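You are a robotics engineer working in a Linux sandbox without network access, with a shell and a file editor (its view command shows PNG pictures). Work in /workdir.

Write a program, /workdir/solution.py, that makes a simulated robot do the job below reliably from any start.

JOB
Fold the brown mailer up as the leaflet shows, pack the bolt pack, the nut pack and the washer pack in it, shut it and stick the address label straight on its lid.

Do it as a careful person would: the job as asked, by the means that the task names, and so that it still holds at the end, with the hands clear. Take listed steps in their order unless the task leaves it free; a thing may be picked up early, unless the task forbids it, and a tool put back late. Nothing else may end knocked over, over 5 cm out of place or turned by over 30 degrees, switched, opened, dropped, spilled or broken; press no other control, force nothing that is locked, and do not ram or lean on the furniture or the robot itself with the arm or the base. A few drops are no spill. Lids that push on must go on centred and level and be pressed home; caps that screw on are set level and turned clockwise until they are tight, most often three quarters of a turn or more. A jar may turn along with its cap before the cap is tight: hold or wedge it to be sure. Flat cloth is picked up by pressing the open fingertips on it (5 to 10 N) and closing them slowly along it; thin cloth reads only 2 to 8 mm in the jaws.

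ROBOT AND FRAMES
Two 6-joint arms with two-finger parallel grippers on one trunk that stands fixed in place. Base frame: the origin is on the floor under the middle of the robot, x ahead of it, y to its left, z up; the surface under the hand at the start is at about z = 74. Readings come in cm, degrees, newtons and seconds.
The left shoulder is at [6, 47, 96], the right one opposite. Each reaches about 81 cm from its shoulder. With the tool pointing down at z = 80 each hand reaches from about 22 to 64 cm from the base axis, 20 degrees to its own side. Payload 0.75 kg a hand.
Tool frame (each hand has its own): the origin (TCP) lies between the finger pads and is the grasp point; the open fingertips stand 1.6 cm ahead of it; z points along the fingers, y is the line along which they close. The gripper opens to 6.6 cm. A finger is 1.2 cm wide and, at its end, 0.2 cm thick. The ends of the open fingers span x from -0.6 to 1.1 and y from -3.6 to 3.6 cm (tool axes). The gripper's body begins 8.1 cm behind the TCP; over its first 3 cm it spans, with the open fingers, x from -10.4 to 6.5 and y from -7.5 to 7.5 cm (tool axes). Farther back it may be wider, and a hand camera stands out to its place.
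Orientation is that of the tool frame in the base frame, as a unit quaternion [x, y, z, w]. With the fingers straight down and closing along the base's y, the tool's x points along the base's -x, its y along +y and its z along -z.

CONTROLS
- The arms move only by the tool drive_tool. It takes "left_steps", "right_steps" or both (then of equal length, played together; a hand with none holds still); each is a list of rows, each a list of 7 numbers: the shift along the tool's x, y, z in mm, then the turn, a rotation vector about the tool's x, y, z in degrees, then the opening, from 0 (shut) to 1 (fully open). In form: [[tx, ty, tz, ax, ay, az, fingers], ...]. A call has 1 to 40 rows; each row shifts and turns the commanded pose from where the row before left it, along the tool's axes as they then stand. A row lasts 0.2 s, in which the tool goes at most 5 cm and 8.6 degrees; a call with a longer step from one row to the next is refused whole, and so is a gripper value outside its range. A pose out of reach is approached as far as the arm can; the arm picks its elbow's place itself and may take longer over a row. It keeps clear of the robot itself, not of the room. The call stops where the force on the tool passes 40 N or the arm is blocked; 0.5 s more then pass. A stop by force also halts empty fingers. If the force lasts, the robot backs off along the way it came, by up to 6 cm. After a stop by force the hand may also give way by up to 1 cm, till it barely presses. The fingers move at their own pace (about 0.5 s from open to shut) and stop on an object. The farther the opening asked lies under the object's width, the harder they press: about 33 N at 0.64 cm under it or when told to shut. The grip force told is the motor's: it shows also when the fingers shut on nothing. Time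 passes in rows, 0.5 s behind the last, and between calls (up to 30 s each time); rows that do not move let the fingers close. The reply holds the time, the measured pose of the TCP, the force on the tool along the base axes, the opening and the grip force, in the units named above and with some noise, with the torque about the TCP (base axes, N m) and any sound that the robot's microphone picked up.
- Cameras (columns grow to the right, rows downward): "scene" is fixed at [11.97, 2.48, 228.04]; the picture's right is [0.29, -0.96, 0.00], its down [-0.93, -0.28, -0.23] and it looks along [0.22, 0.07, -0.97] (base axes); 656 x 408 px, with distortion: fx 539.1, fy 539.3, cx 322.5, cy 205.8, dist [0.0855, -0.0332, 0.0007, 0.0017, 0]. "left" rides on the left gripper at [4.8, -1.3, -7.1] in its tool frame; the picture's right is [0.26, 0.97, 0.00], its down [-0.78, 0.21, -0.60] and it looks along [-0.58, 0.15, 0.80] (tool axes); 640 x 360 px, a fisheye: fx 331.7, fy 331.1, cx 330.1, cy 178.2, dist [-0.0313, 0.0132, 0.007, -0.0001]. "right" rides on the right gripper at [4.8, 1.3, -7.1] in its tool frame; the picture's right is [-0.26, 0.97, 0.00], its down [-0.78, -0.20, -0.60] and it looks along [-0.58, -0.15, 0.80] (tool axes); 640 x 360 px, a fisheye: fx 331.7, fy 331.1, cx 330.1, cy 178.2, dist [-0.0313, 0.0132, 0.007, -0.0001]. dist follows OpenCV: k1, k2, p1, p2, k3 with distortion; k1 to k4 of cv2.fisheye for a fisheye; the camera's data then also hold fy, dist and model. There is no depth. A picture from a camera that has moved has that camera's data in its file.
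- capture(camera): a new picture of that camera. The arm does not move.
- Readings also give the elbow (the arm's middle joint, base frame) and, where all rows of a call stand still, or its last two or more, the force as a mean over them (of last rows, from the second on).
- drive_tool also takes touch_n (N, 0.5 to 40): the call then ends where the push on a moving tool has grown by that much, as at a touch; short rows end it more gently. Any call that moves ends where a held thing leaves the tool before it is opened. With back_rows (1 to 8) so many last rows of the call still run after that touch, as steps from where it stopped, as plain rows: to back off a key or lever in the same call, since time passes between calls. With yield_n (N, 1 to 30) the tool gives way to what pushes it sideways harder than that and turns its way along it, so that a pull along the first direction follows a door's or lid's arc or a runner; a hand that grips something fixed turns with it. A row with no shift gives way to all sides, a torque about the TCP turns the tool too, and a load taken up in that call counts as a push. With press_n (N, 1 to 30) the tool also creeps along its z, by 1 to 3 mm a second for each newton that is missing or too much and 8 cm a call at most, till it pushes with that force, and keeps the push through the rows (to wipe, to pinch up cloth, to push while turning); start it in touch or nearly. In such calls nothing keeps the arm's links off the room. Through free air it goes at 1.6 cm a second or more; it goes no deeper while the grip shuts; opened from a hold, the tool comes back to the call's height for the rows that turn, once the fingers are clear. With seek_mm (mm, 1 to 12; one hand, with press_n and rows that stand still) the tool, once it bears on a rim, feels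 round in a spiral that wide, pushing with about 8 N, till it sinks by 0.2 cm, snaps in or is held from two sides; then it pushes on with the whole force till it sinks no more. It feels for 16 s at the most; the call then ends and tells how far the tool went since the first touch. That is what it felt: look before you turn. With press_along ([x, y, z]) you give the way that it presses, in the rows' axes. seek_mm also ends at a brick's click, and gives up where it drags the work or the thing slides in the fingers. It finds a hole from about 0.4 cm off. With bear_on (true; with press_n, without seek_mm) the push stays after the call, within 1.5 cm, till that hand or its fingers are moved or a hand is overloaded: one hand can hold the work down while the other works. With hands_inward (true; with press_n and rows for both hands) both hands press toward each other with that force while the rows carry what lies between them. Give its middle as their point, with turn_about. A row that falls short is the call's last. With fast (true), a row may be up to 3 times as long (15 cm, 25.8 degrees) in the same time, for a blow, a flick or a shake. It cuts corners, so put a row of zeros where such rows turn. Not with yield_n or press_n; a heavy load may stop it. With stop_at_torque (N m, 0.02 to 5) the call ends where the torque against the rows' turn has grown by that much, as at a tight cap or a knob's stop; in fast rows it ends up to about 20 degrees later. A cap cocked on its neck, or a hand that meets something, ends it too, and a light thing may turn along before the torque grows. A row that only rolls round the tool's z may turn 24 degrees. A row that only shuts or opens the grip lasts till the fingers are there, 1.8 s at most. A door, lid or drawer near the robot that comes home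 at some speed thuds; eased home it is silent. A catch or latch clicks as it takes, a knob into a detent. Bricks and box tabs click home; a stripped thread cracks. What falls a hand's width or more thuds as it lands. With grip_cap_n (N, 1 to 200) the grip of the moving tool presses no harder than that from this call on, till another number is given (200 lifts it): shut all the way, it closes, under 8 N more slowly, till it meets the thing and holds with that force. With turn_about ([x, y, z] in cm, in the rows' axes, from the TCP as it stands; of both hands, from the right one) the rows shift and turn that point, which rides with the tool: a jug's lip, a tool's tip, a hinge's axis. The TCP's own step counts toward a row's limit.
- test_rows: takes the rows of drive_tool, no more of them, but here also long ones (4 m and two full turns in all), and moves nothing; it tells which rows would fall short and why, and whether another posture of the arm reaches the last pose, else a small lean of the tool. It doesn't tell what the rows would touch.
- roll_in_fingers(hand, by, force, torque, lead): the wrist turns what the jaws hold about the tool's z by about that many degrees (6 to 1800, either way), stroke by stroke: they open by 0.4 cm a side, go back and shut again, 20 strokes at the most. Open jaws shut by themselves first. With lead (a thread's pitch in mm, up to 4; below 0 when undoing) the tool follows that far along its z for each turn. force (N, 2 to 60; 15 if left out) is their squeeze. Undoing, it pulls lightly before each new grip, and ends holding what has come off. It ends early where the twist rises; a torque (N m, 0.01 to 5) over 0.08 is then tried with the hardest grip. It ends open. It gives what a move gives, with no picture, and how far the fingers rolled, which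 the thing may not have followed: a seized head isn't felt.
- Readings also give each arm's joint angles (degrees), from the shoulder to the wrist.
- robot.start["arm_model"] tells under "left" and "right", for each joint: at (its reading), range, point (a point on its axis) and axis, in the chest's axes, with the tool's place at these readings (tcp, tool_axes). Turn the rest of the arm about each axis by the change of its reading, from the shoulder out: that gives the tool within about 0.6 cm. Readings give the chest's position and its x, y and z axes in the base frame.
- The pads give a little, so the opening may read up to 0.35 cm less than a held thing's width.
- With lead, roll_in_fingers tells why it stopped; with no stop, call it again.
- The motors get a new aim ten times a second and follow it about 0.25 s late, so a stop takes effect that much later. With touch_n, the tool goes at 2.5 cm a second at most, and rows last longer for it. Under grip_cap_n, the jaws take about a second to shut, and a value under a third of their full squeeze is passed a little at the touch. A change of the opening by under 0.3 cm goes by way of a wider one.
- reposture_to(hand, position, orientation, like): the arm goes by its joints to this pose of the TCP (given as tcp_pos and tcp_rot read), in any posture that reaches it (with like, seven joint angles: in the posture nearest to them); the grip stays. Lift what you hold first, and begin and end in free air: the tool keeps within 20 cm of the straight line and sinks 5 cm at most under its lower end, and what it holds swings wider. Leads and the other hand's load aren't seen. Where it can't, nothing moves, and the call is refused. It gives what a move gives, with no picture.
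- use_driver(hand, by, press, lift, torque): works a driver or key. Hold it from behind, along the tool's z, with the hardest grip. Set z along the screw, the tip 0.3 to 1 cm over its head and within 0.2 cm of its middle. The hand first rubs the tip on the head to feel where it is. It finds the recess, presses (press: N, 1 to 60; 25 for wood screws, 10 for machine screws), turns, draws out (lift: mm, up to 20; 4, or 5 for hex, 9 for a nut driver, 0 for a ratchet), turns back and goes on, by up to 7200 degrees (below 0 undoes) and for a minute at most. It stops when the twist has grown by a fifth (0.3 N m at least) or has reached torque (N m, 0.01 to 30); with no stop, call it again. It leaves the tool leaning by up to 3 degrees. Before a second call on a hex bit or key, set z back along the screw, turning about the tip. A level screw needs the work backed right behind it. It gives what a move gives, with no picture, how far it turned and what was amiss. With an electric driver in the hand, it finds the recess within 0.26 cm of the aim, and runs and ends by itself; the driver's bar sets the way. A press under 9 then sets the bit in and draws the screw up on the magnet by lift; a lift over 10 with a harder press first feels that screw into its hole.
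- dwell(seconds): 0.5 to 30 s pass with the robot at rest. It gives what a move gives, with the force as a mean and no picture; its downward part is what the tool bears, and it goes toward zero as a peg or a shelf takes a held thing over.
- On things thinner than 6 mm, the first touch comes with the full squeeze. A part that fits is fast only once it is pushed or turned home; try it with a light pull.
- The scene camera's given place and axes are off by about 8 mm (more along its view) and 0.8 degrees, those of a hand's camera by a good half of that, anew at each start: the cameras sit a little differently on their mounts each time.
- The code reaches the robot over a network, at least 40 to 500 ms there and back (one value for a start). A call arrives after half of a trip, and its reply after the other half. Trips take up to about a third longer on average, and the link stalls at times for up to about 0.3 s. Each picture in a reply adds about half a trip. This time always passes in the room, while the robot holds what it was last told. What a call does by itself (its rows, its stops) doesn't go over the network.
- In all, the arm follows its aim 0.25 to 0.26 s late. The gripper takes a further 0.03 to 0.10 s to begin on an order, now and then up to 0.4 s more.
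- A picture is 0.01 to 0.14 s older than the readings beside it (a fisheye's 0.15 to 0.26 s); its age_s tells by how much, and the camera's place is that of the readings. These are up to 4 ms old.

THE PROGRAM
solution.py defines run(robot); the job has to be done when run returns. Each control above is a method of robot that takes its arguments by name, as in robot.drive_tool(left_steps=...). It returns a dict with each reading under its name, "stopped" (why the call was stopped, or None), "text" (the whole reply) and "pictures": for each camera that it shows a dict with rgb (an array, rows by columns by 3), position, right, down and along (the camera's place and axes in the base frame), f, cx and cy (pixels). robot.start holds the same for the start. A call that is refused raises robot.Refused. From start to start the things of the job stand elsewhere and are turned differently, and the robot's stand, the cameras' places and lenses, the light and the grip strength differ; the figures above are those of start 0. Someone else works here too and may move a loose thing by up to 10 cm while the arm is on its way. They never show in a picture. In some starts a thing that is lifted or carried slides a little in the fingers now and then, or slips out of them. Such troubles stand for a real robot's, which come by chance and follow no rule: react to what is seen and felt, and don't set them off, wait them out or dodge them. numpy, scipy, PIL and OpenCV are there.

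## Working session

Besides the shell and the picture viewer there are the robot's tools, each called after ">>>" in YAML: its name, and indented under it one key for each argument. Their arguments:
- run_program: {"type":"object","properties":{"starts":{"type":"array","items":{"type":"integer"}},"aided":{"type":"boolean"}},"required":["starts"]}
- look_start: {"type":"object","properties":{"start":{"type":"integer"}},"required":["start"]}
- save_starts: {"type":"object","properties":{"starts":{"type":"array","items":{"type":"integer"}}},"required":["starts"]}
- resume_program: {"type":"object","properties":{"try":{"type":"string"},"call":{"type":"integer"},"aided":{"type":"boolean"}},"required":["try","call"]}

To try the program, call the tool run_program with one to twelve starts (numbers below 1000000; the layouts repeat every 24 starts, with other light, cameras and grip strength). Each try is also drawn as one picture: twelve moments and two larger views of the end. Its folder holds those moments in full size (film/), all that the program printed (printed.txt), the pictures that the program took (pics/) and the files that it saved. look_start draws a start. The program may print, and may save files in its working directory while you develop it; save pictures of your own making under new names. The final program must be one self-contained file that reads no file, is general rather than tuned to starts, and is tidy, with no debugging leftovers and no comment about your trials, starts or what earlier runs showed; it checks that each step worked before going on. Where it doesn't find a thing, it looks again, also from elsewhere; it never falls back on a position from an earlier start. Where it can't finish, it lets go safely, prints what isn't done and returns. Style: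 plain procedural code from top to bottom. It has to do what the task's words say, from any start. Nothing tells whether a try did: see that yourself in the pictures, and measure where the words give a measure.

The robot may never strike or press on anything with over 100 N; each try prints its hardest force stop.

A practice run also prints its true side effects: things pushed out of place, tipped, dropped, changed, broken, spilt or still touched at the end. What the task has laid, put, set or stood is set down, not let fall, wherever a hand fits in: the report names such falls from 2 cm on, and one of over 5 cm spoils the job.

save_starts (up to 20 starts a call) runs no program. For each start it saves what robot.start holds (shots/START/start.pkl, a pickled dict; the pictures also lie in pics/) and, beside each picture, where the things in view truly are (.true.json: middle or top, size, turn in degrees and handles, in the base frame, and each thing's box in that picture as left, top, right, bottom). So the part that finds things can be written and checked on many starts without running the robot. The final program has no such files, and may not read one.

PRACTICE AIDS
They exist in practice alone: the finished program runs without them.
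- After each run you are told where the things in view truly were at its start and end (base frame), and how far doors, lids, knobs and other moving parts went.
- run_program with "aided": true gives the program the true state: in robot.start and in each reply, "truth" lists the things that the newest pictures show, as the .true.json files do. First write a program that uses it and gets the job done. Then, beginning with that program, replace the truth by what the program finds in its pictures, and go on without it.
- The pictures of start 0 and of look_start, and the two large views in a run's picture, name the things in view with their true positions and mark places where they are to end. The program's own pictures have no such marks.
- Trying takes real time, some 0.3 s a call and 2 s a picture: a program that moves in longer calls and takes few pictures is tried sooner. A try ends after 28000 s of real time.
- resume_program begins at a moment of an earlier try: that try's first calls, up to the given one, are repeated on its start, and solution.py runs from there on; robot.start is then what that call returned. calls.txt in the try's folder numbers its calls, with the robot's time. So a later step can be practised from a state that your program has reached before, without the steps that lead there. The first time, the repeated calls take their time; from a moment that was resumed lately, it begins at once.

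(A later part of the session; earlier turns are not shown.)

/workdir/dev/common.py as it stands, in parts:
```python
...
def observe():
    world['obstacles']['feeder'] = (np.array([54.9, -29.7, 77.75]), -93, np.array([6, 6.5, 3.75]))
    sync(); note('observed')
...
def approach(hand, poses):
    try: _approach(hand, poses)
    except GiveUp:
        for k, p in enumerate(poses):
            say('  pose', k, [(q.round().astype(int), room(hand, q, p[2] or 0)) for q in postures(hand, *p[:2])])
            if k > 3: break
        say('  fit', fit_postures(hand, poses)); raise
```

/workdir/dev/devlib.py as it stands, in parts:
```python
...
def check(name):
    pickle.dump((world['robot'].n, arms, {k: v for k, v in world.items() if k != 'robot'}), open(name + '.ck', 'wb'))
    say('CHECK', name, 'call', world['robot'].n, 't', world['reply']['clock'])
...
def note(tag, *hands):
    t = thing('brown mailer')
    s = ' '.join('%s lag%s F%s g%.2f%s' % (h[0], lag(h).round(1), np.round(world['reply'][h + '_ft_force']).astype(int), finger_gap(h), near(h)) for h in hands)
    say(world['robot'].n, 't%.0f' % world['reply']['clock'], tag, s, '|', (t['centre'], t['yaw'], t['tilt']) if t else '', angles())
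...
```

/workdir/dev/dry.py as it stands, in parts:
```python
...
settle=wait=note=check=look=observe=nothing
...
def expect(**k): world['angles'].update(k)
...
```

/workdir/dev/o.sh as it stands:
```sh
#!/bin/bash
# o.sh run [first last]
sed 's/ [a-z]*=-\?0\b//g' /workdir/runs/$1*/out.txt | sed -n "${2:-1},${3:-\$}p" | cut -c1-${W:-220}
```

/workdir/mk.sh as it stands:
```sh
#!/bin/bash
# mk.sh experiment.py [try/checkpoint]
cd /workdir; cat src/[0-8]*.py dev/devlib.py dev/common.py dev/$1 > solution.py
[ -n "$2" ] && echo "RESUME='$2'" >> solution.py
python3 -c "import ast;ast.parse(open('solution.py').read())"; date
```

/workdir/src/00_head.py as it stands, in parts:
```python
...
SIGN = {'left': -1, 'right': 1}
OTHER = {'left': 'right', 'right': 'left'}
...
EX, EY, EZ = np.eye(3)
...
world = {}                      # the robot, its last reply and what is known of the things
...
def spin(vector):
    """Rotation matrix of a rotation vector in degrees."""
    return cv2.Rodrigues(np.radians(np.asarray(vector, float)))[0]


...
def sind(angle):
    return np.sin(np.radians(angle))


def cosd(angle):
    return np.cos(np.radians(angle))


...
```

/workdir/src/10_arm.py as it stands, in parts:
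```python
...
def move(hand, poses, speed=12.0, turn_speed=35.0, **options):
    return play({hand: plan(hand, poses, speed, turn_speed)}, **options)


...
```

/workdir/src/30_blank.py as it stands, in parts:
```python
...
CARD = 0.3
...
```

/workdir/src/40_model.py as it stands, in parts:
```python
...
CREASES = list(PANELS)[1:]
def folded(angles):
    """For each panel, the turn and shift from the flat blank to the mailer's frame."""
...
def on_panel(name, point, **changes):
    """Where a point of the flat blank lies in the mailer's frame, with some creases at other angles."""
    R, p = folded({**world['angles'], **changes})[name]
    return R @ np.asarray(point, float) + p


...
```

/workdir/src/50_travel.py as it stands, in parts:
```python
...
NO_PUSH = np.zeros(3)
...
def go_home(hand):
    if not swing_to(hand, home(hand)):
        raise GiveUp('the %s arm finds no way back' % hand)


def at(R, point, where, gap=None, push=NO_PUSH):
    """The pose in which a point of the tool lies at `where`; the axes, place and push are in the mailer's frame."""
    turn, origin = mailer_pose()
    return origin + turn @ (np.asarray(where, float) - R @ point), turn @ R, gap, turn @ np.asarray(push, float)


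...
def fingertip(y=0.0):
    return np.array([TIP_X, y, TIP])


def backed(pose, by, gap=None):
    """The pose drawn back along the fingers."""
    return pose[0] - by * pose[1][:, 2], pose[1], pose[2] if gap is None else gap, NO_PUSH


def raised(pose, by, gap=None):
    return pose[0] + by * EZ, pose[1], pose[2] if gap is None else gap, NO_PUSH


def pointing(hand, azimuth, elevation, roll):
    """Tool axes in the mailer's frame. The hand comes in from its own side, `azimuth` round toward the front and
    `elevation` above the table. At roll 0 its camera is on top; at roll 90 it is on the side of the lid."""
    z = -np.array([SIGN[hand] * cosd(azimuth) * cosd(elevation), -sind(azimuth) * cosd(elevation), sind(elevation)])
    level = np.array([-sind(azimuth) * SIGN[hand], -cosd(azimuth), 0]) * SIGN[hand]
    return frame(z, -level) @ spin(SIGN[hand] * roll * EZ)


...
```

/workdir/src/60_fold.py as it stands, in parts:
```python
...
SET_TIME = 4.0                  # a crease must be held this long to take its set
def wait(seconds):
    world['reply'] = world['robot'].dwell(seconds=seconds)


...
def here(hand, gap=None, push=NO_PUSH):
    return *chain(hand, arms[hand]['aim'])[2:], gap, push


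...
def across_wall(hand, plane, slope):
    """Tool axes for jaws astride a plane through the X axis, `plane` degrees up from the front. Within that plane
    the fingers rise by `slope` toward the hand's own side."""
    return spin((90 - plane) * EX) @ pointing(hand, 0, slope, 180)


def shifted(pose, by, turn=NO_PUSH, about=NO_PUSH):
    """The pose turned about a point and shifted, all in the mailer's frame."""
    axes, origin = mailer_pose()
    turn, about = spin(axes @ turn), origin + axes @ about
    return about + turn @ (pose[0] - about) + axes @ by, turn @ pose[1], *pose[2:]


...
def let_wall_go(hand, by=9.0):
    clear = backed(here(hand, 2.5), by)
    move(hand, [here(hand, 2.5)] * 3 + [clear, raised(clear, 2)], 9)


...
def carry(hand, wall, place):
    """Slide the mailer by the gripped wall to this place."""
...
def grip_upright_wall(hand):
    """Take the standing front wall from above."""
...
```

>>> resume_program:
  try: "040_start20"
  call: 138
  aided: true

```text
start 20: the program ran to its end; ended at 368 s after 46 calls; force stops 0; side effects: sp box front is still touched; picture: runs/041_start20/film.png
truly, at the start (base frame, cm): brown mailer middle [40.9, -0.7, 74.1], turned -88.0 degrees; bolt pack middle [57.6, 14.9, 75.0], turned 19.0 degrees; brown mailer inside top [41.3, -0.7, 74.3], turned -88.0 degrees; nut pack middle [45.2, 23.0, 74.9], turned 88.0 degrees; washer pack middle [64.6, 41.4, 74.9], turned 117.0 degrees; address label middle [50.4, -29.4, 81.5], turned -93.0 degrees; brown mailer right front ear middle [33.7, -11.4, 74.1], turned to -0.0 degrees (shut 90.0, open 0.0); brown mailer front wall middle [33.3, -0.9, 74.1], turned to 0.0 degrees (shut 90.0, open 0.0); brown mailer left front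 ear middle [33.1, 9.5, 74.1], turned to -0.0 degrees (shut 90.0, open 0.0); brown mailer right outer wall middle [41.2, -11.8, 74.1], turned to -0.0 degrees (shut 90.0, open 0.0); brown mailer left inner wall middle [40.4, 16.0, 74.1], turned to 0.0 degrees (shut 90.0, open 0.0); brown mailer left wall top middle [40.5, 13.2, 74.1], turned to -0.0 degrees (shut 90.0, open 0.0); brown mailer right wall top middle [41.3, -14.6, 74.1], turned to -0.0 degrees (shut 90.0, open 0.0); brown mailer left outer wall middle [40.6, 10.4, 74.1], turned to -0.0 degrees (shut 90.0, open 0.0); brown mailer right inner wall middle [41.3, -17.4, 74.1], turned to 0.0 degrees (shut 90.0, open 0.0); brown mailer right back ear middle [48.7, -11.0, 74.1], turned to 0.0 degrees (shut 90.0, open 0.0)
truly, at the end (base frame, cm): brown mailer middle [46.0, 3.8, 74.1], turned -89.0 degrees; bolt pack middle [57.7, 18.6, 75.0], turned -1.0 degrees; brown mailer inside top [46.4, 3.8, 74.3], turned -89.0 degrees; nut pack middle [49.1, 25.9, 74.9], turned 66.0 degrees; washer pack middle [64.6, 41.4, 74.9], turned 117.0 degrees; address label middle [50.4, -29.4, 81.5], turned -93.0 degrees; brown mailer front wall middle [40.8, 3.8, 76.6], turned to 89.5 degrees (shut 90.0, open 0.0); brown mailer left wall top middle [45.9, 12.1, 79.2], turned to 81.1 degrees (shut 90.0, open 0.0); brown mailer right front ear middle [43.1, -4.5, 76.5], turned to 89.4 degrees (shut 90.0, open 0.0); brown mailer left lid wing middle [51.1, 13.1, 84.2], turned to -0.5 degrees (shut 90.0, open 0.0); brown mailer right inner wall middle [46.1, -4.1, 76.7], turned to 85.2 degrees (shut 90.0, open 0.0); brown mailer right wall top middle [46.1, -4.5, 79.1], turned to 93.9 degrees (shut 90.0, open 0.0); brown mailer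 right outer wall middle [46.1, -4.8, 76.7], turned to 89.4 degrees (shut 90.0, open 0.0); brown mailer left inner wall middle [45.9, 11.7, 76.8], turned to 98.0 degrees (shut 90.0, open 0.0); brown mailer left outer wall middle [45.9, 12.4, 76.7], turned to 89.5 degrees (shut 90.0, open 0.0); brown mailer left front ear middle [43.0, 12.0, 76.5], turned to 89.4 degrees (shut 90.0, open 0.0)
truly, parts that move: brown mailer right front ear turns from 90 (shut) to 0 (open) degrees: -0 at the start, -0 to 89.8 on the way, 89.4 at the end; brown mailer front wall turns from 90 (shut) to 0 (open) degrees: 0 at the start, 0 to 89.7 on the way, 89.5 at the end; brown mailer left front ear turns from 90 (shut) to 0 (open) degrees: -0 at the start, -10.7 to 157.1 on the way, 89.4 at the end; brown mailer right outer wall turns from 90 (shut) to 0 (open) degrees: -0 at the start, -0 to 89.9 on the way, 89.4 at the end; brown mailer left inner wall turns from 90 (shut) to 0 (open) degrees: 0 at the start, 0 to 109.7 on the way, 98 at the end; brown mailer left wall top turns from 90 (shut) to 0 (open) degrees: -0 at the start, -0 to 99.3 on the way, 81.1 at the end; brown mailer right wall top turns from 90 (shut) to 0 (open) degrees: -0 at the start, -0 to 94 on the way, 93.9 at the end; brown mailer left outer wall turns from 90 (shut) to 0 (open) degrees: -0 at the start, -0 to 90.5 on the way, 89.5 at the end
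```

```bash
cd /workdir; dev/o.sh 041 | sed 's/ r[a-z]*=-\?[0-9]*//g'
```

```text
139 t269 observed  | ([45.3, 4.2, 74.2], -88.0, 0) low=1 lwt=1
148 t282 holding r lag[-0.3  0.2  0.1] F[-3 -1 13] g0.22 | ([45.3, 4.3, 74.1], -89.0, 0) fw=90 bw=91 low=1 lwt=1
149 t284 observed  | ([45.3, 4.3, 74.2], -88.0, 0) fw=90 bw=91 liw=1
CHECK swapped call 149 t 284.5
155 t298 left back ear l lag[ 0.2  0.3 -0. ] F[-7  4  2] g0.00 BODY left wing 0.2 | ([45.3, 4.3, 74.2], -88.0, 0) fw=90 bw=90 lbe=153 low=1 lwt=1
156 t301 observed  | ([45.3, 4.3, 74.2], -88.0, 0) fw=90 bw=90 lwt=1 liw=1
162 t318 left front ear l lag[-0.4 -0.5  0.1] F[-4  3  2] g0.00 BODY left wing 0.5 | ([45.3, 4.3, 74.2], -88.0, 0) fw=90 lfe=157 lbe=88 low=1 lwt=1
163 t321 observed  | ([45.3, 4.3, 74.2], -88.0, 0) fw=90 bw=90 lfe=91 liw=1
CHECK ears call 163 t 320.7
166 t326 lifted r lag[-0.3  0.3  0.2] F[2 2 4] g0.22 | ([45.4, 4.3, 75.4], -88.0, 8) fw=89 lfe=91 low=1 lwt=1 liw=1
168 t329 lowered r lag[ 0.4 -0.2  0.1] F[-3 -6 14] g0.24 l lag[-0.4 -0.1 -0.2] F[-2  2 -7] g0.00 | ([46.2, 3.7, 74.1], -91.0, 0) fw=89 lfe=91 low=38 lwt=1 liw=1
170 t336 raised l lag[-0.2 -0.1  0. ] F[-3  6  3] g0.00 | ([46.2, 3.7, 74.1], -91.0, 0) fw=89 lfe=91 lbe=90 low=90 lwt=1 liw=1
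172 t342 observed  | ([45.9, 3.8, 74.1], -90.0, 0) fw=89 bw=90 lfe=91 lwt=1 liw=1
CHECK side call 172 t 342.1
   >> 176 ['stopped in row 30 (left hand): the held thing left the tool; the commanded pose is now the measured one']
   >> 177 ['stopped (left hand): the held thing left the tool; the commanded pose is now the measured one']
179 t358 rolled l lag[ 0.1  0.  -0. ] F[-4  4  5] g3.00 | ([46.0, 3.8, 74.1], -89.0, 0) fw=90 lfe=90 lbe=90 low=90 lwt=99 liw=39
180 t360 low l lag[-0.   0.   0.2] F[0 1 5] g3.24 | ([46.0, 3.8, 74.1], -89.0, 0) fw=90 lfe=90 lbe=90 low=90 lwt=99 liw=50
181 t363 pinched l lag[ 0.1 -0.1  0.2] F[ 6 -7 -7] g0.89 r lag[ 0.3 -0.1  0.1] F[ 0 -3 10] g0.19 | ([46.0, 3.8, 74.1], -90.0, 0) fw=90 lfe=90 lbe=90 low=90 lwt=70 liw=110
CHECK pinched_left call 181 t 363.2
   >> 182 ['heard: click']
182 t365 pressed l lag[0.2 0.2 0.3] F[-8 11 21] g0.89 r lag[ 0.3 -0.1  0. ] F[-2 -3 11] g0.19 | ([46.0, 3.8, 74.2], -89.0, 0) fw=90 lfe=89 lbe=90 low=90 lwt=81 liw=100
183 t368 free l lag[-0.   0.2 -0.2] F[ 0 -1 -5] g2.19 | ([46.0, 3.8, 74.1], -89.0, 0) fw=90 lfe=89 low=90 lwt=81 liw=98
183 t368 observed  | ([46.0, 3.8, 74.1], -89.0, 0) fw=90 lfe=89 low=90 lwt=81 liw=98
CHECK tray call 183 t 367.5
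```

View /workdir/runs/041_start20/film.png

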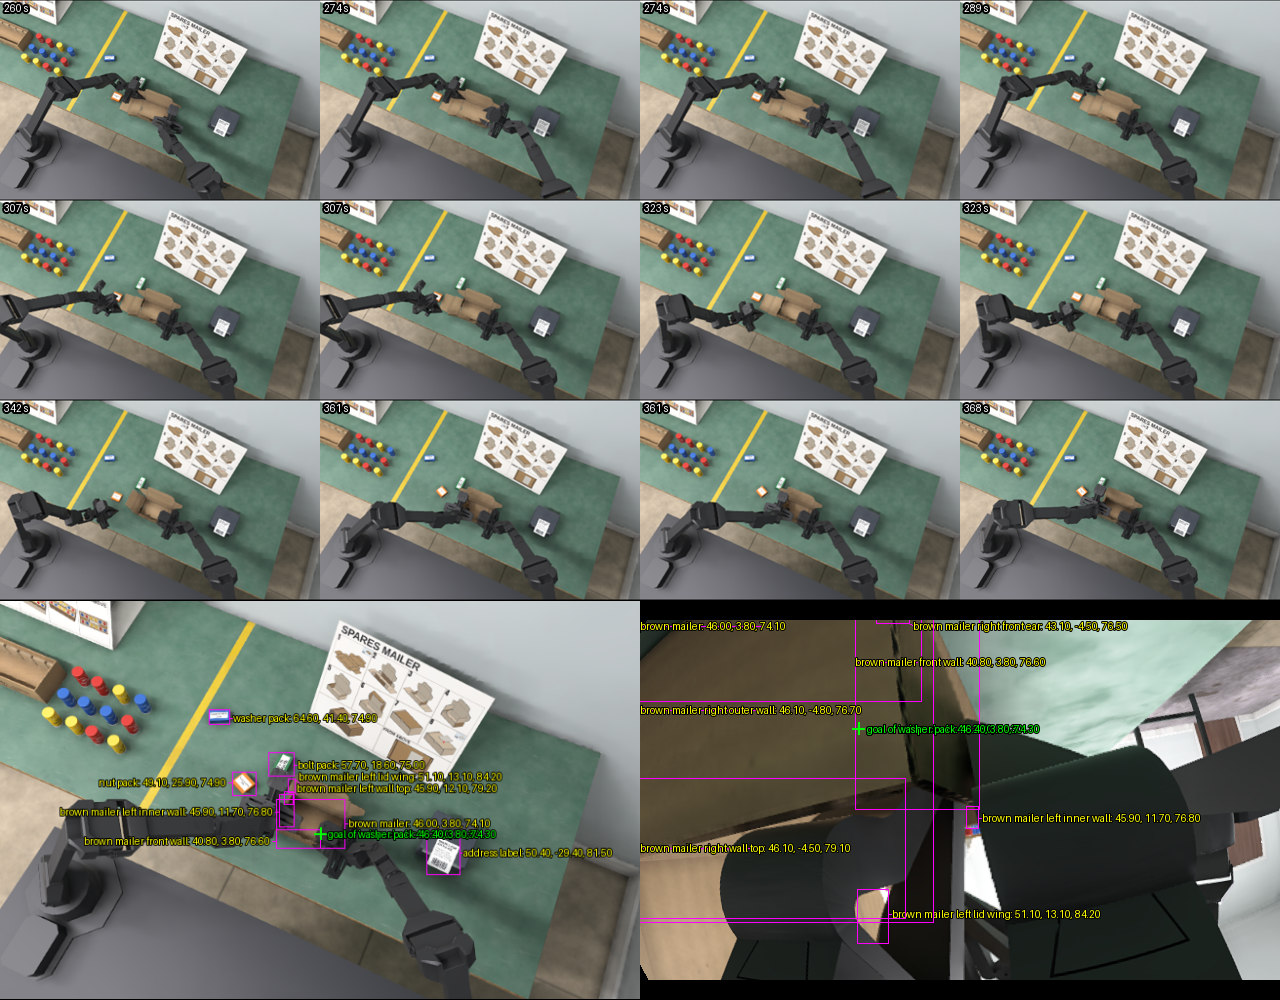

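```bash
cd /workdir; python3 - <<'E'
import json,glob
for f in sorted(glob.glob('shots/20/pics/*scene*.true.json'))[:1]:
    d=json.load(open(f))
    for t in (d if isinstance(d,list) else d.get('things',d)):
        if 'wall' not in t['name'] and 'ear' not in t['name']: print(t)
E
```

```text
{'name': 'brown mailer', 'centre': [40.9, -0.7, 74.1], 'size': [17.1, 10.3, 0.3], 'yaw': -88.0, 'tilt': 0, 'foot_top_z': [74.0, 74.3], 'box': [290, 225, 367, 269]}
{'name': 'bolt pack', 'centre': [57.6, 14.9, 75.0], 'size': [7.6, 3.8, 2.0], 'yaw': 19.0, 'tilt': 0, 'foot_top_z': [74.0, 76.0], 'box': [292, 161, 309, 191]}
{'name': 'brown mailer inside', 'top': [41.3, -0.7, 74.3], 'size': [12.7, 7.6], 'yaw': -88.0}
{'name': 'nut pack', 'centre': [45.2, 23.0, 74.9], 'size': [4.8, 4.4, 1.8], 'yaw': 88.0, 'tilt': 0, 'foot_top_z': [74.0, 75.8], 'box': [243, 192, 265, 214]}
{'name': 'washer pack', 'centre': [64.6, 41.4, 74.9], 'size': [5.8, 3.2, 1.8], 'yaw': 117.0, 'tilt': 0, 'foot_top_z': [74.0, 75.8], 'box': [214, 111, 235, 126]}
{'name': 'address label', 'centre': [50.4, -29.4, 81.5], 'size': [5.6, 7.6, 0.0], 'yaw': -93.0, 'tilt': 0, 'foot_top_z': [81.5, 81.6], 'box': [437, 242, 471, 280]}
```

```bash
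cd /workdir; cat > src/70_lid.py <<'E'


# ---------------------------------------------------------------- shutting the lid

def pushing(name, spot, angle, R, clear=0.0, force=0.0):
    """The pose in which the shut fingertips push on the outside of a panel at this spot of the blank."""
    turn, shift = folded({**world['angles'], name: angle})[name]
    return at(R, fingertip(), turn @ np.r_[spot, -0.35 - clear] + shift, 0.0, force * turn[:, 2])


def grip_lid(hand):
    """Take the upright lid from the side, across its flat wing."""
    def pose(gap, force=0.0):
        return at(across_wall(hand, 90, 25), fingertip(), on_panel('lid', (5.0 * SIGN[hand], 13.9, CARD / 2)), gap, -force * EZ)

    approach(hand, [backed(pose(4.0), 9.5), pose(4.0)])
    move(hand, [pose(4.0)], 8)
    settle(hand, 0.2)
    move(hand, [pose(0.0)] * 4 + [pose(0.0, 6)])
    note('lid held', hand)


def fold_flap(hand, most):
    def pose(angle, clear=0.0, force=0.0):
        R = pointing(hand, np.interp(angle, [0, 90, 170], [-8, 10, 35]), np.interp(angle, [0, 90, 170], [25, 30, 15]), 180)
        return pushing('flap', (3.0 * SIGN[hand], 23.5), angle, R, clear, force)

    first = world['angles']['flap']
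    poses = [backed(pose(first, 2.2), 8), pose(first, 2.2)] + [pose(angle, force=2) for angle in np.r_[first:most:15, most]]
    approach(hand, poses)
    move(hand, poses[1:2], 8)
    for part in (poses[2:6], poses[6:9], poses[9:]):
        move(hand, part, 5)
        note('flap', hand, OTHER[hand])
    wait(SET_TIME)
    move(hand, [pose(angle) for angle in np.arange(most, 69, -15)] + [pose(70, 0.6), backed(pose(70, 0.6), 9)], 9)


def fold_wing(hand, most):
    name = hand + ' wing'

    def pose(angle, clear=0.0, force=0.0):
        return pushing(name, (10.6 * SIGN[hand], 16.2), angle, pointing(hand, np.interp(angle, [0, 145], [-8, 15]), 22, 180), clear, force)

    first = world['angles'][name]
    poses = [backed(pose(first, 1.5), 5), pose(first, 1.5)] + [pose(angle, force=2) for angle in np.r_[first:most:15, most]]
    approach(hand, poses)
    move(hand, poses[1:2], 8)
    for part in (poses[2:6], poses[6:]):
        move(hand, part, 5)
        note('wing', hand, OTHER[hand])
    wait(SET_TIME)
    move(hand, [pose(angle) for angle in np.arange(most, 59, -15)] + [pose(60, 0.5), backed(pose(60, 0.5), 5)], 9)


def grip_flap(hand):
    """Take the folded flap from the front."""
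    def pose(angle, gap, force=0.0):
        return at(across_wall(hand, 90 - angle, 45), fingertip(), on_panel('flap', (1.5 * SIGN[hand], 21.9, CARD / 2), flap=angle), gap, -force * EZ)

    first = world['angles']['flap']
    approach(hand, [backed(pose(first, 4.0), 7), pose(first, 4.0)])
    move(hand, [pose(first, 4.0)], 8)
    settle(hand, 0.2)
    move(hand, [pose(first, 0.0)] * 4 + [pose(90, 0.0, 4)])
    note('flap held', hand)


def shut_lid(hand):
    """The other hand backs the front wall while this one pushes the lid over and down."""
    backer = OTHER[hand]
    backing = at(pointing(backer, 60, 30, 180), fingertip(), (0, -5.65, 3.8), 0.0)
    approach(backer, [raised(backed(backing, 5), 3), backing])
    move(backer, [backing], 6)

    def pose(angle, clear=0.0, force=0.0):
        R = pointing(hand, np.interp(angle, [0, 60], [-12, 0]), np.interp(angle, [0, 90], [25, 40]), np.interp(angle, [0, 90], [-90, -150]))
        return pushing('lid', (1.0 * SIGN[hand], 18.6), angle, R, clear, force)

    first = world['angles']['lid']
    poses = [backed(pose(first, 2.0), 9), pose(first, 2.0)] + [pose(angle, force=2) for angle in np.r_[first:90:10, 90]]
    approach(hand, poses)
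    move(hand, poses[1:2], 8)
    for step in poses[2:] + [pose(93, force=8)]:
        move(hand, [step], 5)
        note('lid', hand, backer)
    wait(SET_TIME)
    move(hand, [pose(90, 1.0), raised(pose(90, 1.0), 10)], 4)
    note('let go', hand)
E
cat > dev/e22.py <<'E'
def main(robot):
    move('left', [raised(here('left'), 4)]); go_home('left')
    carry('right', 'front', np.array([41., 1.5, -90.])); let_wall_go('right'); go_home('right'); observe(); check('moved')
    grip_lid('left'); fold_flap('right', 170); expect(flap=98); observe(); check('flap')
    fold_wing('right', 138); expect(**{'right wing': 80}); observe(); check('wing1')
    grip_flap('right'); let_wall_go('left'); observe()
    fold_wing('left', 138); expect(**{'left wing': 80}); let_wall_go('right', 6); observe(); check('wing2')
    shut_lid('right'); observe(); wait(5); observe()
E
cat > dev/tmp.py <<'E'
def main(robot):
    world['angles'].update({k: 90 for k in CREASES if k not in ('lid', 'flap', 'left wing', 'right wing')}); world['place'][1] = 1.5
    del world['obstacles']['feeder']; world['obstacles']['feeder'] = (np.array([45,-32,77.75]),0,np.array([20,8,3.75]))
    grip_lid('left'); fold_flap('right', 170); expect(flap=98); observe(); check('flap')
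    fold_wing('right', 138); expect(**{'right wing': 80}); observe(); check('wing1')
    grip_flap('right'); let_wall_go('left'); observe()
    fold_wing('left', 138); expect(**{'left wing': 80}); let_wall_go('right', 6); observe(); check('wing2')
    shut_lid('right')
E
python3 dev/dry.py tmp.py 41 2>&1 | tail -40
```

```text
l grip_lid grip_lid 6 [  28   43   94   91   53 -131] q4min 53 left wing 0.1 lid 0.2
r fold_flap fold_flap 6 [  35   32   91   82   47 -110] q4min 46 flap -0.3
r grip_flap grip_flap 5 [  54   44  108    9  -68 -100] q4min 68 right wing 0.4
r grip_flap grip_flap 6 [ 54  40 109  11 -60 -95] q4min 59 flap -0.4 right wing 0.6
l swing_to shut_lid 8 [ 75  28 120  67 -41 -35] q4min 41 TRUNK 3.0
l shut_lid shut_lid 6 [ 70  40 111  59 -41 -29] q4min 40 TRUNK 2.0
r shut_lid shut_lid 2 [ 32  50  69  75  62 -20] q4min 61 lid -0.1 right wing -0.1 flap -0.1
r shut_lid shut_lid 2 [ 34  46  75  76  58 -28] q4min 57 lid -0.8 flap -0.7 right wing -0.3
r shut_lid shut_lid 2 [ 35  42  81  77  53 -36] q4min 53 lid -1.0 flap -0.8 right wing -0.2
r shut_lid shut_lid 2 [ 37  40  86  79  49 -43] q4min 49 flap -0.9 lid -0.7 right wing -0.0
r shut_lid shut_lid 2 [ 39  38  90  81  45 -51] q4min 45 flap -0.8 right wing 0.0 lid 0.5
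r shut_lid shut_lid 2 [ 40  37  93  83  41 -59] q4min 41 flap -1.0 right wing 0.2
r shut_lid shut_lid 2 [ 42  36  96  85  38 -66] q4min 37 flap -0.5 right wing 0.4
r shut_lid shut_lid 2 [ 43  37  97  85  36 -73] q4min 36 right wing 0.4 flap 0.5
r shut_lid shut_lid 2 [ 44  38  97  85  35 -80] q4min 34 right wing 0.6
r shut_lid shut_lid 2 [ 44  39  97  84  34 -86] q4min 33 right wing 0.1
r shut_lid shut_lid 2 [ 44  40  97  85  33 -87] q4min 33 right wing 0.1
r shut_lid shut_lid 15 [ 44  27  94  63  38 -61] q4min 33 right wing 0.1
time 90.0
```

```bash
cd /workdir; sed -i "s/backing = at(pointing(backer, 60, 30, 180), fingertip(), (0, -5.65, 3.8), 0.0)/backing = at(pointing(backer, 45, 30, 180), fingertip(), (0, -5.6, 3.8), 0.0)/" src/70_lid.py; ./mk.sh e22.py 041_start20/tray
```

```text
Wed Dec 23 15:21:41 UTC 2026
```

>>> resume_program:
  try: "041_start20"
  call: 183
  aided: true

```text
start 20: the program ran to its end; ended at 428 s after 29 calls; force stops 0; side effects: sp box lid is still touched; picture: runs/042_start20/film.png
truly, at the start (base frame, cm): brown mailer middle [40.9, -0.7, 74.1], turned -88.0 degrees; bolt pack middle [57.6, 14.9, 75.0], turned 19.0 degrees; brown mailer inside top [41.3, -0.7, 74.3], turned -88.0 degrees; nut pack middle [45.2, 23.0, 74.9], turned 88.0 degrees; washer pack middle [64.6, 41.4, 74.9], turned 117.0 degrees; address label middle [50.4, -29.4, 81.5], turned -93.0 degrees; brown mailer right front ear middle [33.7, -11.4, 74.1], turned to -0.0 degrees (shut 90.0, open 0.0); brown mailer front wall middle [33.3, -0.9, 74.1], turned to 0.0 degrees (shut 90.0, open 0.0); brown mailer left front ear middle [33.1, 9.5, 74.1], turned to -0.0 degrees (shut 90.0, open 0.0); brown mailer right outer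 wall middle [41.2, -11.8, 74.1], turned to -0.0 degrees (shut 90.0, open 0.0); brown mailer left inner wall middle [40.4, 16.0, 74.1], turned to 0.0 degrees (shut 90.0, open 0.0); brown mailer left wall top middle [40.5, 13.2, 74.1], turned to -0.0 degrees (shut 90.0, open 0.0); brown mailer right wall top middle [41.3, -14.6, 74.1], turned to -0.0 degrees (shut 90.0, open 0.0); brown mailer left outer wall middle [40.6, 10.4, 74.1], turned to -0.0 degrees (shut 90.0, open 0.0); brown mailer right inner wall middle [41.3, -17.4, 74.1], turned to 0.0 degrees (shut 90.0, open 0.0); brown mailer right back ear middle [48.7, -11.0, 74.1], turned to 0.0 degrees (shut 90.0, open 0.0)
truly, at the end (base frame, cm): brown mailer middle [40.5, 0.8, 74.2], turned -92.0 degrees; bolt pack middle [57.7, 18.6, 75.0], turned -1.0 degrees; brown mailer inside top [40.9, 0.7, 74.3], turned -92.0 degrees; nut pack middle [49.1, 25.9, 74.9], turned 66.0 degrees; washer pack middle [64.6, 41.4, 74.9], turned 117.0 degrees; address label middle [50.4, -29.4, 81.5], turned -93.0 degrees; brown mailer left lid wing middle [45.7, 9.8, 84.2], turned to 1.5 degrees (shut 90.0, open 0.0); brown mailer tuck flap middle [45.4, 0.6, 91.3], turned to 0.6 degrees (shut 90.0, open 0.0); brown mailer lid middle [45.5, 0.6, 84.1], turned to -0.5 degrees (shut 90.0, open 0.0); brown mailer left wall top middle [40.8, 9.0, 79.2], turned to 81.3 degrees (shut 90.0, open 0.0); brown mailer left back ear middle [43.7, 8.9, 76.5], turned to 89.4 degrees (shut 90.0, open 0.0); brown mailer left inner wall middle [40.8, 8.6, 76.8], turned to 97.8 degrees (shut 90.0, open 0.0); brown mailer left outer wall middle [40.8, 9.4, 76.7], turned to 89.5 degrees (shut 90.0, open 0.0); brown mailer back wall middle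 [45.6, 0.6, 76.7], turned to 91.5 degrees (shut 90.0, open 0.0); brown mailer right lid wing middle [44.5, -8.5, 84.2], turned to 21.6 degrees (shut 90.0, open 0.0); brown mailer left front ear middle [37.8, 9.1, 76.5], turned to 89.4 degrees (shut 90.0, open 0.0)
truly, parts that move: brown mailer right front ear turns from 90 (shut) to 0 (open) degrees: -0 at the start, -0 to 89.8 on the way, 89.4 at the end; brown mailer front wall turns from 90 (shut) to 0 (open) degrees: 0 at the start, 0 to 89.7 on the way, 89.5 at the end; brown mailer left front ear turns from 90 (shut) to 0 (open) degrees: -0 at the start, -10.7 to 157.1 on the way, 89.4 at the end; brown mailer right outer wall turns from 90 (shut) to 0 (open) degrees: -0 at the start, -0 to 89.9 on the way, 89.4 at the end; brown mailer left inner wall turns from 90 (shut) to 0 (open) degrees: 0 at the start, 0 to 109.7 on the way, 97.8 at the end; brown mailer left wall top turns from 90 (shut) to 0 (open) degrees: -0 at the start, -0 to 99.3 on the way, 81.3 at the end; brown mailer right wall top turns from 90 (shut) to 0 (open) degrees: -0 at the start, -0 to 94 on the way, 93.7 at the end; brown mailer left outer wall turns from 90 (shut) to 0 (open) degrees: -0 at the start, -0 to 90.5 on the way, 89.5 at the end
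({hand: plan(hand, poses, speed, turn_speed)}, **options)
                       ~~~~^^^^^^^^^^^^^^^^^^^^^^^^^^^^^^^^
  File "solution.py", line 268, in plan
    raise GiveUp('the %s hand cannot reach %s' % (hand, np.round(goal_p, 1)))
<run_path>.GiveUp: the right hand cannot reach [42.6 -1.7 89.1]
```

```bash
cd /workdir; dev/o.sh 042 | sed -E 's/ (.fe|.be|.ow|.wt|.iw|fw|bw)=-?[0-9]*//g'
```

```text
189 t381 observed  | ([40.7, 1.1, 74.1], -90.0, 0) rlw=-1
CHECK moved call 189 t 380.8
194 t389 lid held l lag[0.2 0.  0.2] F[-6  3  8] g0.19 | ([40.8, 1.1, 74.2], -91.0, 0) l=1
198 t397 flap r lag[ 0.6 -0.4  0.3] F[12  3 -1] g0.00 l lag[-0.3 -0.3  0.1] F[-4  3  9] g0.27 | ([40.5, 1.1, 74.1], -94.0, 0) l=6 tf=11 rlw=-1
199 t399 flap r lag[ 1.7 -0.9  1.5] F[10  1  4] g0.00 l lag[-0.3 -0.3  0.1] F[-3  2  7] g0.38 | ([40.6, 1.1, 74.1], -95.0, 0) l=11 tf=15 rlw=-1
200 t400 flap r lag[ 3.3 -1.8  3.7] F[ -5 -14  23] g0.00 l lag[0.5 0.4 0. ] F[-1  3  7] g0.27 | ([40.7, 2.0, 74.2], -97.0, 0) l=-2 tf=4 llw=1 rlw=-1
202 t408 observed  | ([40.5, 0.9, 74.2], -92.0, 0) tf=1 llw=2 rlw=-1
CHECK flap call 202 t 408.1
205 t412 wing r lag[-0.   0.  -0.1] F[10  2 -7] g0.00 l lag[-0.3 -0.3 -0. ] F[-3  2  8] g0.24 | ([40.2, 1.1, 74.2], -95.0, 0) tf=1 llw=1 rlw=20
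206 t414 wing r lag[ 1.8 -1.8 -0. ] F[ -3 -10   2] g0.00 l lag[ 0.  0. -0.] F[-2  4  8] g0.24 | ([40.3, 1.5, 74.3], -95.0, 2) l=1 tf=1 llw=1 rlw=42
208 t422 observed  | ([40.4, 0.8, 74.2], -93.0, 0) l=-1 tf=1 llw=2 rlw=22
CHECK wing1 call 208 t 421.6
Traceback (most recent call last):
  File "solution.py", line 1217, in run
    try: main(px)
         ~~~~^^^^
  File "solution.py", line 1293, in main
    grip_flap('right'); let_wall_go('left'); observe()
    ~~~~~~~~~^^^^^^^^^
  File "solution.py", line 1136, in grip_flap
    move(hand, [pose(first, 0.0)] * 4 + [pose(90, 0.0, 4)])
    ~~~~^^^^^^^^^^^^^^^^^^^^^^^^^^^^^^^^^^^^^^^^^^^^^^^^^^^
  File "solution.py", line 279, in move
    return play({hand: plan(hand, poses, speed, turn_speed)}, **options)
                       ~~~~^^^^^^^^^^^^^^^^^^^^^^^^^^^^^^^^
  File "solution.py", line 268, in plan
    raise GiveUp('the %s hand cannot reach %s' % (hand, np.round(goal_p, 1)))
<run_path>.GiveUp: the right hand cannot reach [42.6 -1.7 89.1]
```

```bash
cd /workdir; python3 - <<'E'
s=open('src/70_lid.py').read()
s=s.replace("""        R = pointing(hand, np.interp(angle, [0, 90, 170], [-8, 10, 35]), np.interp(angle, [0, 90, 170], [25, 30, 15]), 180)
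        return pushing('flap', (3.0 * SIGN[hand], 23.5), angle, R, clear, force)
""","""        R = pointing(hand, np.interp(angle, [0, 90, 170], [-20, 10, 35]), np.interp(angle, [0, 90, 170], [20, 32, 15]), 180)
        sway = np.interp(angle, [0, 20, 60, 90, 130, 180], [0.3, 1.5, 1.8, 1.1, 0, -0.8]) if force else 0.0
        return shifted(pushing('flap', (0.0, 23.4), angle, R, clear, force), -sway * EY)
""")
s=s.replace("""        return pushing(name, (10.6 * SIGN[hand], 16.2), angle, pointing(hand, np.interp(angle, [0, 145], [-8, 15]), 22, 180), clear, force)
""","""        R = pointing(hand, np.interp(angle, [0, 145], [-8, 15]), 22, 180)
        sway = np.interp(angle, [0, 20, 60, 90, 135], [0.5, 1.6, 1.6, 0.3, -1.3]) if force else 0.0
        return shifted(pushing(name, (10.6 * SIGN[hand], 15.8), angle, R, clear, force), -sway * EY)
""")
s=s.replace("for part in (poses[2:6], poses[6:9], poses[9:]):","for part in (poses[2:4], poses[4:6], poses[6:8], poses[8:10], poses[10:12], poses[12:]):")
s=s.replace("for part in (poses[2:6], poses[6:]):","for part in (poses[2:4], poses[4:6], poses[6:8], poses[8:10], poses[10:]):")
open('src/70_lid.py','w').write(s)
s=open('dev/e22.py').read().split('\n')
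open('dev/e23.py','w').write('\n'.join(s[:1]+s[3:]).replace("fold_flap('right', 170)","fold_flap('right', 180)"))
E
./mk.sh e23.py 042_start20/moved
```

```text
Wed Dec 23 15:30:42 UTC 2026
```

>>> resume_program:
  try: "042_start20"
  call: 189
  aided: true

```text
start 20: the program ran to its end; ended at 407 s after 15 calls; force stops 0; side effects: sp box lid is still touched; sp box flap is still touched; picture: runs/043_start20/film.png
truly, at the start (base frame, cm): brown mailer middle [40.9, -0.7, 74.1], turned -88.0 degrees; bolt pack middle [57.6, 14.9, 75.0], turned 19.0 degrees; brown mailer inside top [41.3, -0.7, 74.3], turned -88.0 degrees; nut pack middle [45.2, 23.0, 74.9], turned 88.0 degrees; washer pack middle [64.6, 41.4, 74.9], turned 117.0 degrees; address label middle [50.4, -29.4, 81.5], turned -93.0 degrees; brown mailer right front ear middle [33.7, -11.4, 74.1], turned to -0.0 degrees (shut 90.0, open 0.0); brown mailer front wall middle [33.3, -0.9, 74.1], turned to 0.0 degrees (shut 90.0, open 0.0); brown mailer left front ear middle [33.1, 9.5, 74.1], turned to -0.0 degrees (shut 90.0, open 0.0); brown mailer right outer wall middle [41.2, -11.8, 74.1], turned to -0.0 degrees (shut 90.0, open 0.0); brown mailer left inner wall middle [40.4, 16.0, 74.1], turned to 0.0 degrees (shut 90.0, open 0.0); brown mailer left wall top middle [40.5, 13.2, 74.1], turned to -0.0 degrees (shut 90.0, open 0.0); brown mailer right wall top middle [41.3, -14.6, 74.1], turned to -0.0 degrees (shut 90.0, open 0.0); brown mailer left outer wall middle [40.6, 10.4, 74.1], turned to -0.0 degrees (shut 90.0, open 0.0); brown mailer right inner wall middle [41.3, -17.4, 74.1], turned to 0.0 degrees (shut 90.0, open 0.0); brown mailer right back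 ear middle [48.7, -11.0, 74.1], turned to 0.0 degrees (shut 90.0, open 0.0)
truly, at the end (base frame, cm): brown mailer middle [40.6, 1.7, 74.7], turned -94.0 degrees; bolt pack middle [57.7, 18.6, 75.0], turned -1.0 degrees; brown mailer inside top [41.0, 1.6, 74.8], turned -94.0 degrees; nut pack middle [49.1, 25.9, 74.9], turned 66.0 degrees; washer pack middle [64.6, 41.4, 74.9], turned 117.0 degrees; address label middle [50.4, -29.4, 81.5], turned -93.0 degrees; brown mailer left lid wing middle [46.7, 10.5, 84.2], turned to -0.3 degrees (shut 90.0, open 0.0); brown mailer tuck flap middle [44.0, 1.4, 89.0], turned to 91.4 degrees (shut 90.0, open 0.0); brown mailer lid middle [46.2, 1.3, 84.1], turned to 5.3 degrees (shut 90.0, open 0.0); brown mailer left wall top middle [41.6, 9.9, 79.7], turned to 81.1 degrees (shut 90.0, open 0.0); brown mailer left back ear middle [44.2, 9.7, 76.7], turned to 89.4 degrees (shut 90.0, open 0.0); brown mailer left inner wall middle [41.3, 9.5, 77.4], turned to 98.0 degrees (shut 90.0, open 0.0); brown mailer left outer wall middle [41.4, 10.2, 77.2], turned to 89.5 degrees (shut 90.0, open 0.0); brown mailer back wall middle [45.9, 1.3, 76.6], turned to 90.8 degrees (shut 90.0, open 0.0); brown mailer right lid wing middle [45.6, -7.9, 84.2], turned to -1.1 degrees (shut 90.0, open 0.0); brown mailer left front ear middle [38.4, 10.1, 77.4], turned to 89.4 degrees (shut 90.0, open 0.0)
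truly, parts that move: brown mailer right front ear turns from 90 (shut) to 0 (open) degrees: -0 at the start, -0 to 89.4 on the way, 89.4 at the end; brown mailer front wall turns from 90 (shut) to 0 (open) degrees: 0 at the start, 0 to 89.5 on the way, 89.5 at the end; brown mailer left front ear turns from 90 (shut) to 0 (open) degrees: -0 at the start, -0 to 89.4 on the way, 89.4 at the end; brown mailer right outer wall turns from 90 (shut) to 0 (open) degrees: -0 at the start, -0 to 89.4 on the way, 89.4 at the end; brown mailer left inner wall turns from 90 (shut) to 0 (open) degrees: 0 at the start, 0 to 98 on the way, 98 at the end; brown mailer left wall top turns from 90 (shut) to 0 (open) degrees: -0 at the start, -0 to 81.1 on the way, 81.1 at the end; brown mailer right wall top turns from 90 (shut) to 0 (open) degrees: -0 at the start, -0 to 93.9 on the way, 93.9 at the end; brown mailer left outer wall turns from 90 (shut) to 0 (open) degrees: -0 at the start, -0 to 89.5 on the way, 89.5 at the end
({hand: plan(hand, poses, speed, turn_speed)}, **options)
                       ~~~~^^^^^^^^^^^^^^^^^^^^^^^^^^^^^^^^
  File "solution.py", line 268, in plan
    raise GiveUp('the %s hand cannot reach %s' % (hand, np.round(goal_p, 1)))
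<run_path>.GiveUp: the right hand cannot reach [45.1 -0.1 86.5]
```

```bash
cd /workdir; dev/o.sh 043 | sed -E 's/ (.fe|.be|.ow|.wt|.iw|fw|bw)=-?[0-9]*//g'
```

```text
194 t389 lid held l lag[0.2 0.1 0.2] F[-5  2  8] g0.19 | ([40.9, 1.1, 74.1], -91.0, 0) l=1 rlw=-1
198 t396 flap r lag[ 0.1 -0.2 -0.3] F[16  7 -4] g0.00 l lag[-0.2 -0.3  0.2] F[-4  3  9] g0.24 | ([40.4, 1.1, 74.1], -94.0, 0) l=5 tf=9 rlw=-1
199 t397 flap r lag[ 0.6 -0.5 -0.2] F[14  6 -5] g0.00 l lag[-0.7 -0.6  0.1] F[-5  4 10] g0.43 BODY left wing 0.3 | ([40.0, 1.1, 74.1], -99.0, 0) l=11 tf=12 rlw=-1
200 t398 flap r lag[ 1.3 -0.9  0.5] F[11  3  1] g0.00 l lag[-0.8 -0.6  0. ] F[-4  3  9] g0.46 BODY left wing 0.3 | ([40.0, 1.1, 74.1], -100.0, 0) l=12 tf=20 rlw=-1
201 t399 flap r lag[ 1.2 -0.8  0.5] F[ 1 -3  9] g0.00 l lag[-0.7 -0.6  0. ] F[-3  2  7] g0.49 BODY left wing 0.4 | ([40.1, 1.1, 74.1], -100.0, 0) l=12 tf=55 rlw=-1
202 t401 flap r lag[ 1.5 -0.5  2.1] F[-1 -5 14] g0.00 l lag[-0.3 -0.3  0.1] F[-2  2  6] g0.41 BODY left wing 0.6 | ([40.3, 1.3, 74.2], -99.0, 0) l=8 tf=79 rlw=-1
203 t402 flap r lag[ 2.3 -0.5  4.4] F[ -6 -12  25] g0.00 l lag[0.6 0.3 0. ] F[0 1 5] g0.24 | ([40.5, 1.6, 74.5], -94.0, 4) l=2 tf=92 rlw=-1
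Traceback (most recent call last):
  File "solution.py", line 1220, in run
    try: main(px)
         ~~~~^^^^
  File "solution.py", line 1292, in main
    grip_lid('left'); fold_flap('right', 180); expect(flap=98); observe(); check('flap')
                      ~~~~~~~~~^^^^^^^^^^^^^^
  File "solution.py", line 1108, in fold_flap
    move(hand, [pose(angle) for angle in np.arange(most, 69, -15)] + [pose(70, 0.6), backed(pose(70, 0.6), 9)], 9)
    ~~~~^^^^^^^^^^^^^^^^^^^^^^^^^^^^^^^^^^^^^^^^^^^^^^^^^^^^^^^^^^^^^^^^^^^^^^^^^^^^^^^^^^^^^^^^^^^^^^^^^^^^^^^^^^
  File "solution.py", line 279, in move
    return play({hand: plan(hand, poses, speed, turn_speed)}, **options)
                       ~~~~^^^^^^^^^^^^^^^^^^^^^^^^^^^^^^^^
  File "solution.py", line 268, in plan
    raise GiveUp('the %s hand cannot reach %s' % (hand, np.round(goal_p, 1)))
<run_path>.GiveUp: the right hand cannot reach [45.1 -0.1 86.5]
```

```bash
cd /workdir; python3 - <<'E'
s=open('src/70_lid.py').read()
a=s.index('def grip_lid'); b=s.index('def grip_flap'); c=s.index('def shut_lid')
s=s[:a]+'''def lid_grip(hand, up, gap=0.0, force=0.0):
    """The pose in which a hand holds the upright lid from the side, across its flat wing."""
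    return at(across_wall(hand, 90, 3), fingertip(), (4.8 * SIGN[hand], 5.15, 5.15 + up), gap, -force * EZ)


def grip_lid(hand):
    approach(hand, [backed(lid_grip(hand, 8.0, 4.0), 9.5), lid_grip(hand, 8.0, 4.0), lid_grip(hand, 4.2, 4.0)])
    move(hand, [lid_grip(hand, 8.0, 4.0)], 8)
    settle(hand, 0.2)
    move(hand, [lid_grip(hand, 8.0)] * 4 + [lid_grip(hand, 8.0, force=6)])
    note('lid held', hand)


def fold_flap(hand, most):
    """One finger sweeps the flap over; the other comes to lie behind the lid, and the two pinch the crease."""
    s, holder = SIGN[hand], OTHER[hand]

    def pose(angle, clear=0.0, force=0.0):
        half = max(angle, 60) / 2
        R = spin((half - 90) * EX) @ pointing(hand, 0, np.interp(angle, [0, 60], [12, 35]), 180)
        turn, shift = folded({**world['angles'], 'flap': angle})['flap']
        gap = min(6.5, 6.6 * cosd(half) + 0.3 * sind(half))
        sway = np.interp(angle, [0, 20, 60, 90, 120], [0.3, 0.9, 0.9, 0.4, 0]) if force else 0.0
        return at(R, fingertip(-s * gap / 2 * np.sign(R[1, 1] * s)), turn @ [4.0 * s, 23.45, -clear] + shift - sway * EY, gap, force * turn[:, 2])

    first = world['angles']['flap']
    poses = [backed(pose(first, 2.5), 7), pose(first, 2.5)] + [pose(angle, force=3) for angle in np.r_[first:130:15, 130]]
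    pinch = [pose(angle) for angle in np.r_[140:most:10, most]]
    approach(hand, poses + pinch)
    move(hand, poses[1:2], 8)
    for part in (poses[2:4], poses[4:6], poses[6:8], poses[8:10], poses[10:]):
        move(hand, part, 5)
        note('flap', hand, holder)
    move(holder, [lid_grip(holder, 8.0, 1.2)] * 2 + [lid_grip(holder, 4.2, 1.2)] + [lid_grip(holder, 4.2)] * 3, 6)
    note('slid', hand, holder)
    check('slid')
    move(hand, pinch + [(*pinch[-1][:2], 0.0, NO_PUSH)] * 2, 5)
    wait(SET_TIME)
    note('pinched', hand, holder)
    move(hand, [pose(angle) for angle in np.arange(most, 89, -15)] + [pose(85, 0.6), backed(pose(85, 0.6), 9)], 9)


def fold_wing(hand, most):
    name, s = hand + ' wing', SIGN[hand]

    def pose(angle, clear=0.0, force=0.0):
        R = pointing(hand, np.interp(angle, [0, 90], [-10, 0]), 20, 180)
        turn, shift = folded({**world['angles'], name: angle})[name]
        sway = np.interp(angle, [0, 20, 60, 100, 120], [0.5, 1.5, 1.6, 0.5, 0.0]) if force else 0.0
        gap = 3.2 * sind(max(angle, 90)) + 0.3
        where = turn @ [10.65 * s, 15.4, -clear - 0.3 * max(0.0, cosd(angle))] + shift
        return at(R, fingertip(-gap / 2 * np.sign(R[1, 1])), where - sway * EY, gap, force * turn[:, 2])

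    first = world['angles'][name]
    poses = [backed(pose(first, 1.5), 5), pose(first, 1.5)] + [pose(angle, force=4) for angle in np.r_[first:most:15, most]]
    approach(hand, poses)
    move(hand, poses[1:2], 8)
    for part in (poses[2:4], poses[4:6], poses[6:8], poses[8:10], poses[10:]):
        move(hand, part, 5)
        note('wing', hand, OTHER[hand])
    wait(SET_TIME)
    move(hand, [pose(angle) for angle in np.arange(most, 59, -15)] + [pose(60, 0.5), backed(pose(60, 0.5), 5)], 9)


'''+s[c:]
s=s.replace("fingertip(-s * gap / 2 * np.sign(R[1, 1] * s))","fingertip(-gap / 2 * np.sign(R[1, 1]))")
open('src/70_lid.py','w').write(s)
open('dev/e23.py','w').write('''def main(robot):
    grip_lid('left'); fold_flap('right', 180); expect(flap=102); observe(); check('flap')
    fold_wing('right', 135); expect(**{'right wing': 80}); observe(); check('wing1')
    grip_upright_wall('right'); let_wall_go('left'); observe(); check('swap')
    fold_wing('left', 135); expect(**{'left wing': 80}); let_wall_go('right', 6); observe(); check('wing2')
    shut_lid('right'); observe(); wait(5); observe()
''')
s=open('dev/tmp.py').read().split('\n')
open('dev/tmp.py','w').write('\n'.join(s[:3])+'\n'+open('dev/e23.py').read().split('\n',1)[1].replace("shut_lid('right'); ",""))
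E
python3 dev/dry.py tmp.py 41 2>&1 | tail -40
```

```text
l grip_lid grip_lid 6 [  25   47   95  109   72 -144] q4min 72 left wing 0.1 lid 0.6
r fold_flap fold_flap 5 [ 27  51  73  89  75 -62] q4min 73 flap 0.6
r fold_flap fold_flap 2 [ 28  54  64  78  81 -54] q4min 78 flap 0.6 right wing 0.7 lid 0.7
r fold_flap fold_flap 3 [ 29  55  61  71  81 -56] q4min 81 lid 0.4 right wing 0.4 flap 0.6
l fold_flap fold_flap 10 [  25   53   93  110   73 -148] q4min 72 left wing 0.1 lid 0.6
r fold_flap fold_flap 7 [  34   39   85   72   46 -106] q4min 45 lid 0.1 right wing 0.2 flap 0.2
r fold_flap fold_flap 19 [ 21  51  59  66  88 -57] q4min 45 lid 0.3 right wing 0.3 flap 0.3
r fold_wing fold_wing 4 [  21   51   77   80   69 -124] q4min 69 FEEDER 1.3
r fold_wing fold_wing 2 [  27   40  100   96   58 -137] q4min 58 right wing -0.5
r fold_wing fold_wing 2 [  29   41   98   98   56 -136] q4min 56 right wing -0.3
r fold_wing fold_wing 2 [  30   43   94   98   55 -134] q4min 54 right wing 0.4
r fold_wing fold_wing 10 [  19   38  100   87   65 -134] q4min 54 right wing 0.4 FEEDER 1.5
r grip_upright_wall grip_upright_wall 6 [  45   40  102   92   31 -126] q4min 30 right wing -0.1 right top 0.2 right inner 0.2 right outer 0.3
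r grip_upright_wall grip_upright_wall 6 [  45   40  102   92   31 -126] q4min 30 right wing -0.1 front 0.1 right top 0.2 right inner 0.2 right outer 0.3 right front ear 0.6
l fold_wing fold_wing 2 [  24   39  104   94   61 -139] q4min 60 left wing -0.5
l fold_wing fold_wing 2 [  26   40  102   97   59 -138] q4min 58 left wing -0.3
l fold_wing fold_wing 2 [  27   41   98   97   57 -136] q4min 57 left wing 0.4
l fold_wing fold_wing 10 [  15   37  102   85   68 -136] q4min 57 left wing 0.4
r let_wall_go let_wall_go 11 [  41   27  111   82   34 -119] q4min 30 right wing -0.1 right top 0.2 right inner 0.2 right outer 0.3 front 0.5 right front ear 0.6
time 67.4
```

```bash
cd /workdir; python3 - <<'E'
s=open('src/70_lid.py').read()
s=s.replace("def shut_lid","""def side_grip(hand, gap=0.0, force=0.0):
    return at(spin(45 * EX) @ pointing(hand, 0, 90, -90), fingertip(), (8.24 * SIGN[hand], -2.0, 2.4), gap, -force * EZ)


def grip_side_wall(hand):
    approach(hand, [backed(side_grip(hand, 3.5), 9), side_grip(hand, 3.5)])
    move(hand, [side_grip(hand, 3.5)], 8)
    settle(hand, 0.2)
    move(hand, [side_grip(hand)] * 4 + [side_grip(hand, force=10)])
    note('side held', hand)


def shut_lid""")
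open('src/70_lid.py','w').write(s)
E
sed -i "s/grip_upright_wall('right')/grip_side_wall('right')/" dev/e23.py dev/tmp.py; python3 dev/dry.py tmp.py 41 2>&1 | tail -8;  ./mk.sh e23.py 042_start20/moved
```

```text
r grip_side_wall grip_side_wall 6 [ 66  41  97 111 -44 -60] q4min 43 front -0.8
r grip_side_wall grip_side_wall 7 [ 66  41  97 111 -44 -60] q4min 43 front -0.8 right outer -0.2 right inner -0.2 right top -0.2 right front ear 0.1
l fold_wing fold_wing 2 [  24   39  104   94   61 -139] q4min 60 left wing -0.5
l fold_wing fold_wing 2 [  26   40  102   97   59 -138] q4min 58 left wing -0.3
l fold_wing fold_wing 2 [  27   41   98   97   57 -136] q4min 57 left wing 0.4
l fold_wing fold_wing 10 [  15   37  102   85   68 -136] q4min 57 left wing 0.4
r let_wall_go let_wall_go 11 [ 71  31 102 118 -50 -65] q4min 43 front -0.8 right outer 0.2 right inner 0.2 right top 0.2 right front ear 0.6
time 67.60000000000001
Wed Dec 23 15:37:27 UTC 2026
```

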